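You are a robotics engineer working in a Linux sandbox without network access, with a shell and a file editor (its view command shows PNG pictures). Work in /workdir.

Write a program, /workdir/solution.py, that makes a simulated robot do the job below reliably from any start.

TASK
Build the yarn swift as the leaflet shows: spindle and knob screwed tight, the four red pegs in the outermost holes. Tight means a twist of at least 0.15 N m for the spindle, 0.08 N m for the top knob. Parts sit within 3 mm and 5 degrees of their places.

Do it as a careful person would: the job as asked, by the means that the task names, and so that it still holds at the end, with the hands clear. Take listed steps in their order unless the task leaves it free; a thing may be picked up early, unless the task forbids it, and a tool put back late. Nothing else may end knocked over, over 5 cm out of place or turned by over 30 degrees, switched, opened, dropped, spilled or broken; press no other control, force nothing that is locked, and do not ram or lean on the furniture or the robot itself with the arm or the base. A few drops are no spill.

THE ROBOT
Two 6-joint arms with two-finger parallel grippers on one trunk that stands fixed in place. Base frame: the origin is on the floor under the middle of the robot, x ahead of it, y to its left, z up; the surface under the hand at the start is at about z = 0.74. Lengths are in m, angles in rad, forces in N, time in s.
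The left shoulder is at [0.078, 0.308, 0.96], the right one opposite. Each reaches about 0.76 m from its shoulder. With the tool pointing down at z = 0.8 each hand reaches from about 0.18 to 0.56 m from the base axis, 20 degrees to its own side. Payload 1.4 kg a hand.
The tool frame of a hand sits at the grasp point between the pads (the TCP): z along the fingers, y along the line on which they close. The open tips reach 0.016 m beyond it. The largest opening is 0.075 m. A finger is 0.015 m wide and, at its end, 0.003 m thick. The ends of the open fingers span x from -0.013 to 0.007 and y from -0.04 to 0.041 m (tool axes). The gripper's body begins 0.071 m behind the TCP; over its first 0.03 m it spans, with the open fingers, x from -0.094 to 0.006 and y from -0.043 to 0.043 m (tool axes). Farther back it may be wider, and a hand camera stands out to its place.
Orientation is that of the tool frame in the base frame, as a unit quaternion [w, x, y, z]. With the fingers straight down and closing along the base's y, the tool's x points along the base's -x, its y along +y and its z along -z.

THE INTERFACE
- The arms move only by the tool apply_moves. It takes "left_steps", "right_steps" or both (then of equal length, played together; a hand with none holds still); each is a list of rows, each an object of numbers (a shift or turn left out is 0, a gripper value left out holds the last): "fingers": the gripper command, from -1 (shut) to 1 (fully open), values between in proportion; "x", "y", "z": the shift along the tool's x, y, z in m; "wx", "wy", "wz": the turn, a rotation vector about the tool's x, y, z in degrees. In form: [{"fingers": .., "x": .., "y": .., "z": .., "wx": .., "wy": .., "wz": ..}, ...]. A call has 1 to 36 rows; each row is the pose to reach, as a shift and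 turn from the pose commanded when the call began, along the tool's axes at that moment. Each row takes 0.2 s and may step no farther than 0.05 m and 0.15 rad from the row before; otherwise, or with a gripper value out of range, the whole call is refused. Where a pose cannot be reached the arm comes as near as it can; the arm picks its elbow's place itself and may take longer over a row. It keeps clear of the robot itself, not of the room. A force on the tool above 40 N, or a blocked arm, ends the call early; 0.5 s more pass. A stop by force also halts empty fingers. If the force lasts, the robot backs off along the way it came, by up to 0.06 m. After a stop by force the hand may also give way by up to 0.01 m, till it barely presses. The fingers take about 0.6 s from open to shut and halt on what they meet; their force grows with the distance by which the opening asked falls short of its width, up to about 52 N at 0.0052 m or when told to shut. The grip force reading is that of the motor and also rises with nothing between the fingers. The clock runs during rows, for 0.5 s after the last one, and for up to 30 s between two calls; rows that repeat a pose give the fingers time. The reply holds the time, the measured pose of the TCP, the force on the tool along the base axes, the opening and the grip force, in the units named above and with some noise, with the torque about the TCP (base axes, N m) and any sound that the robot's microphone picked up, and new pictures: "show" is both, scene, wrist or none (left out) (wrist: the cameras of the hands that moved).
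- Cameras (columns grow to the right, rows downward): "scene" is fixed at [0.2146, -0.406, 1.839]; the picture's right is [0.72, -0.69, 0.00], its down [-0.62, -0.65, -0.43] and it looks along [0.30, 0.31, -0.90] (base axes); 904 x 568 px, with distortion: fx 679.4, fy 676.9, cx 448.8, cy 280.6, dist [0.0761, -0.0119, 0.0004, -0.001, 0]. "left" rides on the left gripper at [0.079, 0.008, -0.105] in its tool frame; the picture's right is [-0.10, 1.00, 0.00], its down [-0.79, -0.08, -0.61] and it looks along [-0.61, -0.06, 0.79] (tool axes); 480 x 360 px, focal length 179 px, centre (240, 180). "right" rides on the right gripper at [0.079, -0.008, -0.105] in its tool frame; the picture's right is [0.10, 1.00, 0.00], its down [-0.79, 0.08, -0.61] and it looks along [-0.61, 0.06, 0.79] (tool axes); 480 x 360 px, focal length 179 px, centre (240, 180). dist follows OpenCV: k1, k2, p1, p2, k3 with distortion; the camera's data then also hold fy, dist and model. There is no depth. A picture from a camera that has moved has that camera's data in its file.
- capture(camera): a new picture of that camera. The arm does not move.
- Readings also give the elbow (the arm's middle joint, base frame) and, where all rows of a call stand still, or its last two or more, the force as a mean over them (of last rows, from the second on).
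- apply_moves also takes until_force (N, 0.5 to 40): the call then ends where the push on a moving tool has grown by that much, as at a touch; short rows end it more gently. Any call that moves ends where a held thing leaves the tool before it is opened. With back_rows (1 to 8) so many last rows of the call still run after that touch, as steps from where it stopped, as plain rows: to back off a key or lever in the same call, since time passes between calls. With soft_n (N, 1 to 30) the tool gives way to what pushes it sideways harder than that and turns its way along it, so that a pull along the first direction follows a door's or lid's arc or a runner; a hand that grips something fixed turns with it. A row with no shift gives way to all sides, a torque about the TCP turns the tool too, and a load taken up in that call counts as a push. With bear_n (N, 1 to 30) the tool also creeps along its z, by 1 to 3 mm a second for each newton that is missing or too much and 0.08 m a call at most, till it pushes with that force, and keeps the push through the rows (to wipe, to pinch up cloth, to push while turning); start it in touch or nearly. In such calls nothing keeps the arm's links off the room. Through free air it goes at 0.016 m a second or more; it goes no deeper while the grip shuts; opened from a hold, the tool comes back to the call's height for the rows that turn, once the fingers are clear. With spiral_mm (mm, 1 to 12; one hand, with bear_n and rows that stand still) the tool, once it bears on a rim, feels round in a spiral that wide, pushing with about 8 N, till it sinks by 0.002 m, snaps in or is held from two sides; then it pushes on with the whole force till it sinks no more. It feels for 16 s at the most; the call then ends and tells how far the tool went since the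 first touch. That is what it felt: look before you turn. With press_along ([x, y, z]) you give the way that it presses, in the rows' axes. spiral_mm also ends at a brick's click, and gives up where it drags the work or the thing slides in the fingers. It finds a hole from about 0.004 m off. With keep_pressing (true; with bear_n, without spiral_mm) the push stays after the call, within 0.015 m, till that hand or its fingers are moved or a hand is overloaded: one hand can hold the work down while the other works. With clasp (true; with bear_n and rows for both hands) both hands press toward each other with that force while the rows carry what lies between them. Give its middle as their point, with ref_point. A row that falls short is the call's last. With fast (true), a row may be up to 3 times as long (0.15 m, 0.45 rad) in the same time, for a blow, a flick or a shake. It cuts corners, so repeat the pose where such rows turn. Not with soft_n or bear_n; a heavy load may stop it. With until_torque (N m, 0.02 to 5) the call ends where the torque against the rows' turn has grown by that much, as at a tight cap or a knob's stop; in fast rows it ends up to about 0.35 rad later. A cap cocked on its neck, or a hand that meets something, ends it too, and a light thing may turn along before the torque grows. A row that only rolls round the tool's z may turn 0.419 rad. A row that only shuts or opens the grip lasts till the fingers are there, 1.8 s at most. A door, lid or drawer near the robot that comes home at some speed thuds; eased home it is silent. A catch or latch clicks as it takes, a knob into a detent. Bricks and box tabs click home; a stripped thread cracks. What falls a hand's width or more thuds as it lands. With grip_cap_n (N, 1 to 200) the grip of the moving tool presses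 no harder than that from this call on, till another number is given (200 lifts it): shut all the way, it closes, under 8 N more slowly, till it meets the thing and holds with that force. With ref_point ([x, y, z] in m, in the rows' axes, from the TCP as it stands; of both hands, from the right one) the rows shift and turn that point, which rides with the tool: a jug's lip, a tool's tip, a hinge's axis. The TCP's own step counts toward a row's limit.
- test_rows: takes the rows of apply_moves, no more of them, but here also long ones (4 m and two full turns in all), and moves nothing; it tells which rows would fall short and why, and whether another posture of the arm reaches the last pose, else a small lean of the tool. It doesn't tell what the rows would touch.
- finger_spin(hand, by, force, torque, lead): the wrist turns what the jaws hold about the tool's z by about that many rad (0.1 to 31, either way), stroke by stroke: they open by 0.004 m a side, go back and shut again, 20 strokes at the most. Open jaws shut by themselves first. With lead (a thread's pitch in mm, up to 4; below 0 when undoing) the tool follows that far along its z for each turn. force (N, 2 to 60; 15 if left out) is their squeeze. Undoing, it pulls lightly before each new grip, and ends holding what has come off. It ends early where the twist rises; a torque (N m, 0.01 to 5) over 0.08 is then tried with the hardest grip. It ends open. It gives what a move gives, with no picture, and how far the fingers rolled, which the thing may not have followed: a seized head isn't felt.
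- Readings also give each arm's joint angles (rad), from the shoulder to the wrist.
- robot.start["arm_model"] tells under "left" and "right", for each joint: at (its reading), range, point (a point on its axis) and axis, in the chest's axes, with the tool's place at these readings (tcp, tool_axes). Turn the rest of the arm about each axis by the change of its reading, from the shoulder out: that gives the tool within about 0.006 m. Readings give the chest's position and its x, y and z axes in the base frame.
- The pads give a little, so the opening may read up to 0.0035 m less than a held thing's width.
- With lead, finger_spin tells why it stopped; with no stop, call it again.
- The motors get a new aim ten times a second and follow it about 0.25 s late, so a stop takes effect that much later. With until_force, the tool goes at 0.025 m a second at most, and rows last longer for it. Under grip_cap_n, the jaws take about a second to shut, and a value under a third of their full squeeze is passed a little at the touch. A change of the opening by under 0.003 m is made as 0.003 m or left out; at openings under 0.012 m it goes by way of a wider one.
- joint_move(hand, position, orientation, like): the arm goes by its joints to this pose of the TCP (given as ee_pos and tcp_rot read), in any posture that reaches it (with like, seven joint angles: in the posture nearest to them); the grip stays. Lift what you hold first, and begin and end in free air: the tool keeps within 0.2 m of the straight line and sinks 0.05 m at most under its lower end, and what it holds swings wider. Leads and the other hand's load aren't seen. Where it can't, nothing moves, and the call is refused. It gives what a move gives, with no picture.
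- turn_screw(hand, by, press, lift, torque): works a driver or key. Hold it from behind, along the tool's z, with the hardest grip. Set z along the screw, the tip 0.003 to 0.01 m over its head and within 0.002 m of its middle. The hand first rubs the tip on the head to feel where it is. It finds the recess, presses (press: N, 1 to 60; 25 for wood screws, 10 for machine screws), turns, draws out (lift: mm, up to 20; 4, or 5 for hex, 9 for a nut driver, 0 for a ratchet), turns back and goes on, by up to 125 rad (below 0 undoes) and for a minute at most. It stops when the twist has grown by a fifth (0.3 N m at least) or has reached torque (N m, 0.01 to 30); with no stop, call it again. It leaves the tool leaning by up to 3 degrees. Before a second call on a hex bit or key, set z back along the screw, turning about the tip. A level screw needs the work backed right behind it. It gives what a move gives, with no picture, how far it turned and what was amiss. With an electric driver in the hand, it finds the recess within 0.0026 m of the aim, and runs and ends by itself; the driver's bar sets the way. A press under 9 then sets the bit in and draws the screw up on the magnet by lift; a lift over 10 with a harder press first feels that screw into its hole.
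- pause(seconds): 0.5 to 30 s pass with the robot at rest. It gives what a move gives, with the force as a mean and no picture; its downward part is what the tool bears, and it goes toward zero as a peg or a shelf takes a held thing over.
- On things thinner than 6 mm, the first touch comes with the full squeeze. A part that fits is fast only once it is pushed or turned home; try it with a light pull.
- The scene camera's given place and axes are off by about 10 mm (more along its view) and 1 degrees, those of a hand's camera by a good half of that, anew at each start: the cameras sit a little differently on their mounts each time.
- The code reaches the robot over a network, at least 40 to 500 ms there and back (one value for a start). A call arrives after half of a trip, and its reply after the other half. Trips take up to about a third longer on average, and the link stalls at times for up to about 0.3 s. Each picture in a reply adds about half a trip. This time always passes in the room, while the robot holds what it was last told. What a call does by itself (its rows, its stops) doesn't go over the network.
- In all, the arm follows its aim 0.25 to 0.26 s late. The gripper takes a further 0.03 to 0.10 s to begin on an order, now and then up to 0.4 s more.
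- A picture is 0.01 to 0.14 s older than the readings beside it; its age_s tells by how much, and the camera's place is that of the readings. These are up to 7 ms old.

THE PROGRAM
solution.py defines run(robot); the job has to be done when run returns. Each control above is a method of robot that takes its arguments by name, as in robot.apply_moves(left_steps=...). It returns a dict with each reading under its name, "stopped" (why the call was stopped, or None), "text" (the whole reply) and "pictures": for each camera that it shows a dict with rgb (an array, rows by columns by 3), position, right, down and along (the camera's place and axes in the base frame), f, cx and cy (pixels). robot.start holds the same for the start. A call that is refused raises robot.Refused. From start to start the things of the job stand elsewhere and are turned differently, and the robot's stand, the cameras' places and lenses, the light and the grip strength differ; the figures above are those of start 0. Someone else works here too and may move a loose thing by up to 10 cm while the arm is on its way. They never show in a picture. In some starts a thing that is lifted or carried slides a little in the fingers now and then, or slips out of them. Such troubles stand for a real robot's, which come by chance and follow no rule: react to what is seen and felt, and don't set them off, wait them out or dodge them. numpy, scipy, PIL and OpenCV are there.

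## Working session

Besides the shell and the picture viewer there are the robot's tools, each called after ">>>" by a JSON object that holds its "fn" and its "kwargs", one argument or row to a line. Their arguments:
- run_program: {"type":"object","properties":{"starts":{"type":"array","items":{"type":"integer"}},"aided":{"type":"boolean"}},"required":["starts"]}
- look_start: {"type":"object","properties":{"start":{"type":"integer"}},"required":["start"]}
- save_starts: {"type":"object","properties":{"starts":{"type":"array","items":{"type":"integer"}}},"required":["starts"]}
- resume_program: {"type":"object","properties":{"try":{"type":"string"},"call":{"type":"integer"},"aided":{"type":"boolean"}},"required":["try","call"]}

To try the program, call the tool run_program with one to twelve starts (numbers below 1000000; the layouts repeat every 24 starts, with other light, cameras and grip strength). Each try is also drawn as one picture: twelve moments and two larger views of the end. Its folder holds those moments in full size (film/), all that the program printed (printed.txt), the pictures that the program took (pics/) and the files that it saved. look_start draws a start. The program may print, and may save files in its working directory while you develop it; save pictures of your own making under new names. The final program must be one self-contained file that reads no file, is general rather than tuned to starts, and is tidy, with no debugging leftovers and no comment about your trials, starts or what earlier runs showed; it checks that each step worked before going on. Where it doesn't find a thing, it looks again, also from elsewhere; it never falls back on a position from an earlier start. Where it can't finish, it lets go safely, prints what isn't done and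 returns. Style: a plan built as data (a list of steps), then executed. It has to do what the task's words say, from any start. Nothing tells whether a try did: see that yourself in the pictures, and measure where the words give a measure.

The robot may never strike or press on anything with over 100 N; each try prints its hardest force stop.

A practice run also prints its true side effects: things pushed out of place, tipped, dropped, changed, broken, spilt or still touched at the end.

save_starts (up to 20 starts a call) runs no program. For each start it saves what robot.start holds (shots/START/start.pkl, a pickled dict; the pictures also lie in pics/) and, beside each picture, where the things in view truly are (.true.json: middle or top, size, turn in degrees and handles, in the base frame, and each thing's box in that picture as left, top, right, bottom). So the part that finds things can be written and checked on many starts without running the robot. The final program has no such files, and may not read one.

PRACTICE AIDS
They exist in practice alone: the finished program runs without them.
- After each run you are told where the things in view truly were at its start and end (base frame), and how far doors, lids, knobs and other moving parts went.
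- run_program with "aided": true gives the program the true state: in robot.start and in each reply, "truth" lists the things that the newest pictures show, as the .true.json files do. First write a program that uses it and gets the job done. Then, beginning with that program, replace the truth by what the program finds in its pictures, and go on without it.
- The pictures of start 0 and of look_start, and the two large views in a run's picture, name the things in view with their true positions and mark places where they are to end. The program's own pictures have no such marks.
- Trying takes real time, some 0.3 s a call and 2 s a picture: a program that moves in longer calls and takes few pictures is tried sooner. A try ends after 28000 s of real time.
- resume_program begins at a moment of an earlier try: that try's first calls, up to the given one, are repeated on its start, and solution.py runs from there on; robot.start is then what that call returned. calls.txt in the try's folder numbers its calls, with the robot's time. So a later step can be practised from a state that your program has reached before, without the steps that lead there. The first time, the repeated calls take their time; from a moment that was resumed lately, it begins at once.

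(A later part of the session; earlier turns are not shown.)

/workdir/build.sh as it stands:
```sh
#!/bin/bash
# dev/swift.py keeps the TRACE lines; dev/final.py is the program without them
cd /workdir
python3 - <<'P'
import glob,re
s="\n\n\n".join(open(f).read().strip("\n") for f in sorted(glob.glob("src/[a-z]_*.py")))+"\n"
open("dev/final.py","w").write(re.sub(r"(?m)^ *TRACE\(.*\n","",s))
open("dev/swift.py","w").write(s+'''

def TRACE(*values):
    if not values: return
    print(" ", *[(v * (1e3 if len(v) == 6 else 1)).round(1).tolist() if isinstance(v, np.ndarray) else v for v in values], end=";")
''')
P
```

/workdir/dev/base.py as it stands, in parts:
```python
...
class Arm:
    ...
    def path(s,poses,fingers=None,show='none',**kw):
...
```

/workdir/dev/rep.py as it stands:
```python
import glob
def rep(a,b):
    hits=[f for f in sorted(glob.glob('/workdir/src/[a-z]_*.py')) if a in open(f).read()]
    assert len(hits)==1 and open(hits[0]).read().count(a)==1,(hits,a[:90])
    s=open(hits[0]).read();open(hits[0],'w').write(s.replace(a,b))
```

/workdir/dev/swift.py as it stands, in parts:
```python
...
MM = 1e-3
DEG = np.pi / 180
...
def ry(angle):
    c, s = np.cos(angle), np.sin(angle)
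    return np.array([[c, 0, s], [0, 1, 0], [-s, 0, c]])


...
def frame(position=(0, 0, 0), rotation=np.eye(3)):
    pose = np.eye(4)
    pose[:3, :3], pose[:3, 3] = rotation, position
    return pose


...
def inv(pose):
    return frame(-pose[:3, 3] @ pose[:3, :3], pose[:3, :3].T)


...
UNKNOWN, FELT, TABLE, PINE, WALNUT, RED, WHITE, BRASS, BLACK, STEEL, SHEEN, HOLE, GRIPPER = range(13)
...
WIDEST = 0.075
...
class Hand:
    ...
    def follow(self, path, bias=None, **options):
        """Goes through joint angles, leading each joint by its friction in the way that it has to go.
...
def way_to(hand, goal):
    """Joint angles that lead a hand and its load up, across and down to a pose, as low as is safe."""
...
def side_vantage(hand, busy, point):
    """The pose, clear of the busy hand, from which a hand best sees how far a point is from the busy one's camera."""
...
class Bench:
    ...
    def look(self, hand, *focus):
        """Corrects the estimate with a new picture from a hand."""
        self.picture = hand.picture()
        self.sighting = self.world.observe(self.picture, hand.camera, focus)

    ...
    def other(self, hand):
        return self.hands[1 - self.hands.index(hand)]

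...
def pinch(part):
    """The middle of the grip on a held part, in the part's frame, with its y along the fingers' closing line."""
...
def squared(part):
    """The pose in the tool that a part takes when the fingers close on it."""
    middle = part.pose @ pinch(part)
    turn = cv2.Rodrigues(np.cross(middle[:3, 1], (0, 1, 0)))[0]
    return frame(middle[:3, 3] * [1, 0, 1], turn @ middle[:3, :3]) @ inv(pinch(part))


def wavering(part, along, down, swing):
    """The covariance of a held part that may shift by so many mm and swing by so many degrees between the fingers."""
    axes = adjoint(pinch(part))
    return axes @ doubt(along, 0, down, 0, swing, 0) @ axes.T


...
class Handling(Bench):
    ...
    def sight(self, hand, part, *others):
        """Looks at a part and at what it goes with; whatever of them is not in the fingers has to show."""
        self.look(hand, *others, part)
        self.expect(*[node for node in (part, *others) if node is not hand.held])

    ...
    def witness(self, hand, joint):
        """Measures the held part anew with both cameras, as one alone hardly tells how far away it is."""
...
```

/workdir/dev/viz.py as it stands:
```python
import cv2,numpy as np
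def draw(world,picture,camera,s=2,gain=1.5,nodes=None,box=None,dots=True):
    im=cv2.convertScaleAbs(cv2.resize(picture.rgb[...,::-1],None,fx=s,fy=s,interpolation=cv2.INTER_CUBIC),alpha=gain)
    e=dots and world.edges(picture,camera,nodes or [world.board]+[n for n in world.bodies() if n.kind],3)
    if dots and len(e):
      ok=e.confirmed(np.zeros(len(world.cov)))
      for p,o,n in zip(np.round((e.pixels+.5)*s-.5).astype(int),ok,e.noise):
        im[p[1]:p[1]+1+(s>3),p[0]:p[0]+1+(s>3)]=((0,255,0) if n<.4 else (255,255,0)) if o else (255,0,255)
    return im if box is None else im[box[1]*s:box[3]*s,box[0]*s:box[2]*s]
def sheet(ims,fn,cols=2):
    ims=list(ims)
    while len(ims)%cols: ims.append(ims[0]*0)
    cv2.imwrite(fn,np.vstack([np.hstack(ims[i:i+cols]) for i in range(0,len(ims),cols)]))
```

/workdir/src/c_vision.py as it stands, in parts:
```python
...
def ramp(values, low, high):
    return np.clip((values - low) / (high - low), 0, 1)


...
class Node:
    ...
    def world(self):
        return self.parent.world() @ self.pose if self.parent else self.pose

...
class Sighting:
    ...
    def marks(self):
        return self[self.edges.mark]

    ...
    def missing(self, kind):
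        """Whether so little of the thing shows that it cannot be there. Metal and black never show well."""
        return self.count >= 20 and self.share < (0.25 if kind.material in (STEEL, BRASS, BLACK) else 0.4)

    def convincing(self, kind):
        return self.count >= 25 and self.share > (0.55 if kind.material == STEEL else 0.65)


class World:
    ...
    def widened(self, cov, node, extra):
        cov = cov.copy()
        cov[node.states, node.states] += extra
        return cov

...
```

```bash
cd /workdir && cat src/a_geometry.py && cat dev/zoom.py dev/ends.py dev/tr.sh
```

```text
"""Builds the yarn swift of the leaflet with two arms, guided by the cameras on the hands.

One Kalman filter holds the poses of all parts and the errors of the arms and their cameras. It is
corrected by matching the edges of simple solids to each picture. The steps in PLAN use it to grasp,
carry, fit and screw the parts, and each step checks its result before the next one begins.
"""
from contextlib import suppress
from dataclasses import dataclass, replace
from functools import cached_property
from itertools import product

import cv2
import numpy as np
from scipy.spatial.transform import Rotation

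MM = 1e-3
DEG = np.pi / 180
UP = np.array([0.0, 0.0, 1.0])


class Trouble(Exception):
    """A step did not work out."""


class Lost(Trouble):
    """A part is not where it was thought to be."""

    def __init__(self, part):
        super().__init__(f"the {part.name} is not where it was")
        self.part = part


# ---------------------------------------------------------------------------------------------
# Frames
# ---------------------------------------------------------------------------------------------

def rx(angle):
    c, s = np.cos(angle), np.sin(angle)
    return np.array([[1, 0, 0], [0, c, -s], [0, s, c]])


def ry(angle):
    c, s = np.cos(angle), np.sin(angle)
    return np.array([[c, 0, s], [0, 1, 0], [-s, 0, c]])


def rz(angle):
    c, s = np.cos(angle), np.sin(angle)
    return np.array([[c, -s, 0], [s, c, 0], [0, 0, 1]])


def frame(position=(0, 0, 0), rotation=np.eye(3)):
    pose = np.eye(4)
    pose[:3, :3], pose[:3, 3] = rotation, position
    return pose


def flat(x=0.0, y=0.0, z=0.0, yaw=0.0):
    return frame((x, y, z), rz(yaw))


def inv(pose):
    return frame(-pose[:3, 3] @ pose[:3, :3], pose[:3, :3].T)


def apply(pose, points):
    return np.asarray(points) @ pose[:3, :3].T + pose[:3, 3]


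def nudge(step):
    """The pose that a shift and a rotation vector stand for."""
    return frame(step[:3], cv2.Rodrigues(np.array(step[3:], float))[0])


def twist(pose):
    """The shift and the rotation vector of a pose."""
    return np.r_[pose[:3, 3], Rotation.from_matrix(pose[:3, :3]).as_rotvec()]


def adjoint(pose):
    """Takes a small twist in a frame's own axes to the axes of its parent."""
    result = np.zeros((6, 6))
    result[:3, :3] = result[3:, 3:] = pose[:3, :3]
    result[:3, 3:] = np.cross(pose[:3, 3], pose[:3, :3].T).T
    return result


def unit(vectors):
    return vectors / np.maximum(np.linalg.norm(vectors, axis=-1, keepdims=True), 1e-12)


def wrap(angle, period=2 * np.pi):
    return (angle + period / 2) % period - period / 2


def yaw_of(pose):
    return np.arctan2(pose[1, 0], pose[0, 0])


def spread(x, y, z, about_x, about_y, about_z):
    """Standard deviations of a pose, given in mm and degrees."""
    return np.array([x * MM, y * MM, z * MM, about_x * DEG, about_y * DEG, about_z * DEG])


def doubt(*sigmas):
    """The covariance of a pose with these standard deviations."""
    return np.diag(spread(*sigmas) ** 2)


# ---------------------------------------------------------------------------------------------
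# Arm kinematics
# ---------------------------------------------------------------------------------------------

SIDES = {"left": 1, "right": -1}
DOWN = np.diag([-1.0, 1.0, -1.0])
LOWEST = np.array([-2.5, -1.53, 0.5, -1.53, -1.5, -2.05])
HIGHEST = np.array([2.5, 2.05, 3.05, 1.535, 1.5, 2.05])
UPPER_ARM, FOREARM, ELBOW_BEND = 0.264, np.hypot(0.245, 0.06), np.arctan2(0.06, 0.245)
LINKS = np.array([[0, 0, 0], [0.02, 0, 0], [0, 0, UPPER_ARM], [0.245, 0, 0.06], [0, 0, -0.074], [0, 0, 0]])
WRIST_TO_TOOL = np.array([-0.044, 0, -0.1663])


def shoulder(side):
    return np.array([0.06, 0.3 * SIDES[side], 0.96])


def pointing(yaw, lean):
    """The tool's axes with the fingers down, tilted by lean toward the heading yaw."""
    return rz(yaw) @ ry(-lean) @ DOWN


def forward(side, angles):
    """The tool's pose and, as columns, the twist that each joint gives it."""
    point, axes, screws = shoulder(side), np.eye(3), np.zeros((6, 6))
    turns = angles - np.array([0, 0, 1, 1, 0, 0]) * np.pi / 2
    for joint, about in enumerate((2, 1, 1, 1, 0, 2)):
        point = point + axes @ LINKS[joint]
        screws[:3, joint], screws[3:, joint] = point, axes[:, about]
        axes = axes @ (rx, ry, rz)[about](turns[joint])
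    screws[:3] = np.cross(screws[:3].T, screws[3:].T).T
    return frame(point + axes @ WRIST_TO_TOOL, axes @ DOWN), screws


def backward(side, poses):
    """The joint angles for one tool pose or an array of them; a straight elbow where out of reach."""
    axes = poses[..., :3, :3] @ DOWN
    x, y, z = np.moveaxis(poses[..., :3, 3] - axes @ WRIST_TO_TOOL - shoulder(side), -1, 0)
    heading = np.arctan2(y, x)
    c, s = np.cos(heading)[..., None], np.sin(heading)[..., None]
    ahead, across = c * axes[..., 0, :] + s * axes[..., 1, :], c * axes[..., 1, :] - s * axes[..., 0, :]
    pitch = np.arctan2(ahead[..., 2], axes[..., 2, 2])
    out = np.hypot(x, y) - LINKS[1, 0] - LINKS[4, 2] * np.sin(pitch)
    up = z - LINKS[4, 2] * np.cos(pitch)
    bend = np.arccos(np.clip((out ** 2 + up ** 2 - UPPER_ARM ** 2 - FOREARM ** 2) / (2 * UPPER_ARM * FOREARM), -1, 1))
    lift = np.arctan2(out, up) - np.arctan2(FOREARM * np.sin(bend), UPPER_ARM + FOREARM * np.cos(bend))
    elbow = bend + ELBOW_BEND
    return np.stack([heading, lift, elbow, pitch + np.pi - lift - elbow,
                     -np.arcsin(across[..., 2]), np.arctan2(across[..., 0], across[..., 1])], -1)


def slack(angles):
    """How far the joint nearest to its limit is from it. A nearly straight elbow soon runs out of way."""
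    return np.minimum((angles - LOWEST) * [1, 1, 0.2, 1, 1, 1], HIGHEST - angles).min(-1)


"""zoom.py part half scale run:n ... : crops round a part, raw above and with the model below"""
import sys,glob; sys.path.insert(0,'/workdir/dev')
from harness import *
from swift import *
from viz import *
name,h,s=sys.argv[1],int(sys.argv[2]),int(sys.argv[3]);A=[];B=[]
for a in sys.argv[4:]:
    run,n=a.split(':');d=glob.glob(f'/workdir/runs/{run}*')[0]
    W,pic,cam,focus=load(f'{d}/obs/{int(n):04d}.pkl');seen=W.observe(pic,cam,focus)
    k=next(k for k in W.nodes if k.name==name);c=pic.project(apply(inv(cam.world())@k.world(),k.shape.cloud.mean(0))).astype(int)
    c=np.clip(c,h,pic.size-h);box=[c[0]-h,c[1]-h,c[0]+h,c[1]+h];print(a,W.of(seen,k).count,round(W.of(seen,k).share,2))
    A.append(draw(W,pic,cam,s,2.0,nodes=[W.table],box=box,dots=False).copy());B.append(draw(W,pic,cam,s,2.0,nodes=[k],box=box,dots=True).copy())
sheet(A+B,'/workdir/tmp/w.png',len(A))
"""ends.py batch side [starts]: the last wrist picture of each try"""
import sys,glob,cv2,numpy as np;sys.path.insert(0,'/workdir/dev')
from viz import sheet
ims=[]
for d in sorted(glob.glob(f'/workdir/runs/{sys.argv[1]}_start*')):
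    if sys.argv[3:] and d.split('start')[-1] not in sys.argv[3:]: continue
    f=sorted(glob.glob(f'{d}/pics/*_{sys.argv[2]}*.png'),key=lambda f:int(f.split('/')[-1].split('_')[0]))[-1]
    im=cv2.convertScaleAbs(cv2.imread(f)[0:300],alpha=1.5)
    cv2.putText(im,d.split('start')[-1],(4,16),0,.55,(0,255,255),1);ims.append(im)
sheet(ims,'/workdir/tmp/w.png',2 if len(ims)<5 else 3)
#!/bin/bash
# tr.sh run step [chars]: the trace of one step, condensed
awk "/^== $2 /{p=1} /^== $(($2+1)) /{p=0} p" /workdir/runs/$1*/trace.txt | sed -E 's/look\[([0-9]*)\] [0-9.]* /L\1 /g; s/studded foot [0-9]* /F/g; s/(cross foot|collar|ring|lower arm|upper arm|washer|knob|spindle|peg [0-9]) ([0-9]+) ([01]\.)/\2:\3/g; s/err//g; s/, /,/g' | tr -d '\n' | sed 's/  */ /g' | cut -c1-${3:-3000}; echo
```

```bash
cd /workdir && export OMP_NUM_THREADS=1 OPENBLAS_NUM_THREADS=1 && python3 - <<'P'
import sys; sys.path.insert(0,'dev')
from rep import rep
rep('''        pose = side_vantage(other, hand, part.world()[:3, 3])
        if pose is None:
            return
        if np.linalg.norm((pose - other.pose)[:3, 3]) > 0.05:
            with suppress(Trouble):
                other.follow(way_to(other, pose), opening=WIDEST, show="wrist")
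        self.world.cov, part.steady = self.world.widened(self.world.cov, part, part.stray / 4), False
        self.look(other, joint.base, part)
        self.sight(hand, part, joint.base)
        part.steady = part.kind.round
''','''        pose, stray = side_vantage(other, hand, part.world()[:3, 3]), part.stray
        if pose is not None:
            if np.linalg.norm((pose - other.pose)[:3, 3]) > 0.05:
                with suppress(Trouble):
                    other.follow(way_to(other, pose), opening=WIDEST, show="wrist")
            self.world.cov, part.steady = self.world.widened(self.world.cov, part, stray / 4), False
            self.look(other, joint.base, part)
            part.stray = None
        self.sight(hand, part, joint.base)
        part.stray, part.steady = stray, part.kind.round
''')
rep('''            if attempt % 3 == 0:
                self.witness(hand, joint)
                self.poise''','''            if attempt % 3 == 0:
                joint.part.stray = wavering(joint.part, 1.2, 5, 8)
                self.witness(hand, joint)
                joint.part.stray = None
                self.poise''')
rep('''    down, grip = -part.parent.world()[2, :3] * [1, 0, 1], pinch(part)
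    return [frame(down * way * MM) @ part.pose @ grip @ frame(rotation=ry(swing * DEG)) @ inv(grip)
            for way, swing in product((0, 8, 16, 24), [0] if part.kind.round else [0, -12, 12]) if way or swing]
''','''    down, grip = -part.parent.world()[2, :3] * [1, 0, 1], pinch(part)
    return [frame(down * way * MM) @ squared(part) @ grip @ frame(rotation=ry(swing * DEG)) @ inv(grip)
            for way, swing in product((0, 8, 16, 24), [0] if part.kind.round else [0, -12, 12])]
''')
rep('''        if apart and best.convincing(part.kind) and best.merit > now.merit + 20 + 0.7 * now.marks.count:
''','''        better = best.convincing(part.kind) and best.merit > now.merit + 20 + 0.7 * now.marks.count
        if better and (apart or now.missing(part.kind)):
''')
P
./build.sh; python3 dev/lint.py; python3 dev/zoom.py "peg 4" 70 3 059_start168:439 059_start168:440 059_start168:441 2>&1 | tail -5; grep -n "look\[44[01]\]" runs/059_start168/trace.txt | cut -c1-300
```

```text
2119 lines
059_start168:439 0 0.0
059_start168:440 31 0.97
  STRAYED peg 1;059_start168:441 0 0.0
194:   look[440] 0.87 lower arm 185 0.81 peg 1 47 1.00 err[-1, -1, 1]t0/0
195:  STRAYED peg 1;   look[441] 0.97 lower arm 138 1.00 peg 1 70 0.91 err[2, -4, -8]t0/4
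```

```bash
cd /workdir && export OMP_NUM_THREADS=1 OPENBLAS_NUM_THREADS=1 && python3 dev/zoom.py "peg 1" 70 3 059_start168:439 059_start168:440 059_start168:441 2>&1 | tail -5
```

```text
059_start168:439 78 0.83
059_start168:440 47 1.0
  STRAYED peg 1;059_start168:441 70 0.91
```

View /workdir/tmp/w.png

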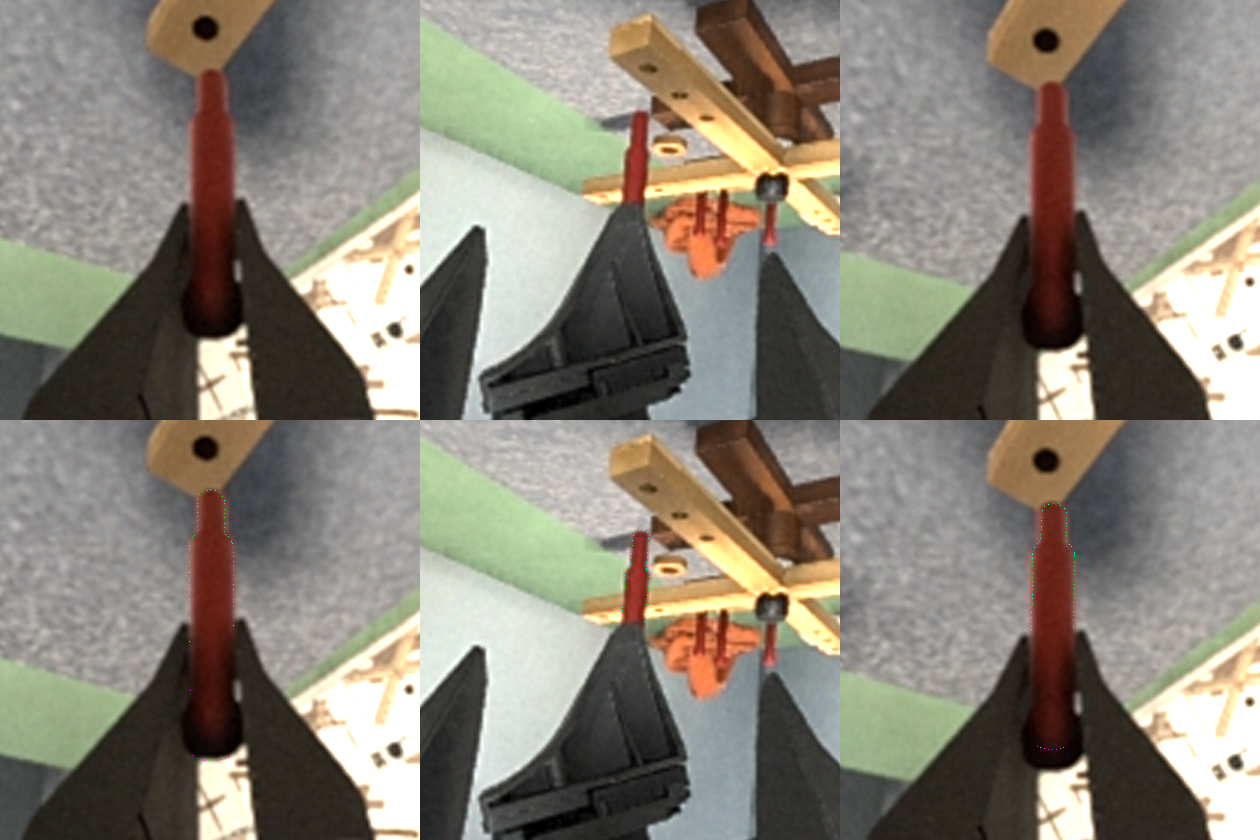

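```bash
cd /workdir && export OMP_NUM_THREADS=1 OPENBLAS_NUM_THREADS=1 && cp -r src tmp/src_pre060 && python3 - <<'P'
import sys; sys.path.insert(0,'dev')
from rep import rep
rep('''    strength = np.select([(loose | plain & (abs(expected[:, 0]) < 0.35))[:, None], plain[:, None]],
                         [by_any, by_shade], by_hue)
''','''    inner = np.where((materials[0] == RED)[:, None], shades[:, :-9, 0], shades[:, 9:, 0])
    shaded = (materials == RED).any(0)[:, None] * ramp(inner, DARK, DARK - 0.4) * ramp(abs(change[..., 0]), 0.5, 1) \\
        * ((change[..., 0] > 0) == (materials[0] == RED)[:, None])
    strength = np.select([(loose | plain & (abs(expected[:, 0]) < 0.35))[:, None], plain[:, None]],
                         [by_any, by_shade], np.maximum(by_hue, shaded))
''')
rep('''RANDOM = np.random.default_rng(0)
''','''RANDOM = np.random.default_rng(0)
DARK = 3.8
''')
P
./build.sh; python3 dev/t_peg.py 059_ 054_start144 057_start144 | tail -30
```

```text
054_start144 454 61 0.51 moved 0.0 [1. 2. 2.]
054_start144 479 89 0.58 moved 0.0 [ 1.  2. -4.]
054_start144 484 89 0.51 moved 0.0 [ 1.  2. -4.]
054_start144 489 111 0.63 moved 7.9 [1. 2. 2.] STRAYED peg 2
054_start144 494 82 0.55 moved 0.0 [ 2. -1. -4.]
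054_start144 497 71 0.55 moved 0.0 [ 2. -1. -4.]
054_start144 501 71 0.55 moved 0.0 [ 2. -0. -4.]
054_start144 506 74 0.57 moved 0.1 [ 1. -1. -2.]
054_start144 510 69 0.48 moved 0.0 [ 1. -1. -2.]
054_start144 525 69 0.54 moved 0.0 [ 2.  0. -5.]
057_start144 438 65 0.52 moved 0.0 [1. 2. 1.]
059_start159 398 121 0.37 moved 0.0 [-0.  1.  1.]
059_start159 400 98 0.42 moved 0.0 [-0. -0.  1.]
059_start159 401 59 0.41 moved 0.0 [-1.  1.  1.]
059_start159 404 35 0.26 moved 0.0 [-1.  0.  0.]
059_start170 422 64 0.56 moved 0.0 [-1.  0.  1.]
247 share [0.41 0.56 0.8  0.87] err [1.3 3.3 5.5]
```

```bash
cd /workdir && export OMP_NUM_THREADS=1 OPENBLAS_NUM_THREADS=1 && python3 - <<'P'
import sys; sys.path.insert(0,'dev')
from rep import rep
rep('''    inner = np.where((materials[0] == RED)[:, None], shades[:, :-9, 0], shades[:, 9:, 0])
    shaded = (materials == RED).any(0)[:, None] * ramp(inner, DARK, DARK - 0.4) * ramp(abs(change[..., 0]), 0.5, 1) \\
        * ((change[..., 0] > 0) == (materials[0] == RED)[:, None])
''','''    # Red looks black in the shadow of a hand.
    leaves_red = (materials[0] == RED) * 1.0 - (materials[1] == RED)
    black = ramp(np.minimum(shades[:, 9:, 0], shades[:, :-9, 0]), 3.8, 3.4)
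    by_hue = np.maximum(by_hue, black * ramp(change[..., 0] * leaves_red[:, None], 0.5, 1))
''')
rep("[by_any, by_shade], np.maximum(by_hue, shaded))","[by_any, by_shade], by_hue)")
rep("DARK = 3.8\n","")
P
./build.sh; python3 dev/lint.py; python3 dev/t_peg.py 059_ 054_start144 057_start144 | tail -1; cat solution.py
```

```text
2123 lines
247 share [0.41 0.56 0.8  0.87] err [1.3 3.3 5.5]
import sys; sys.path.insert(0,'/workdir/dev')
from harness import *
def run(robot): drive(robot,verbose=True,attempts=4)
```

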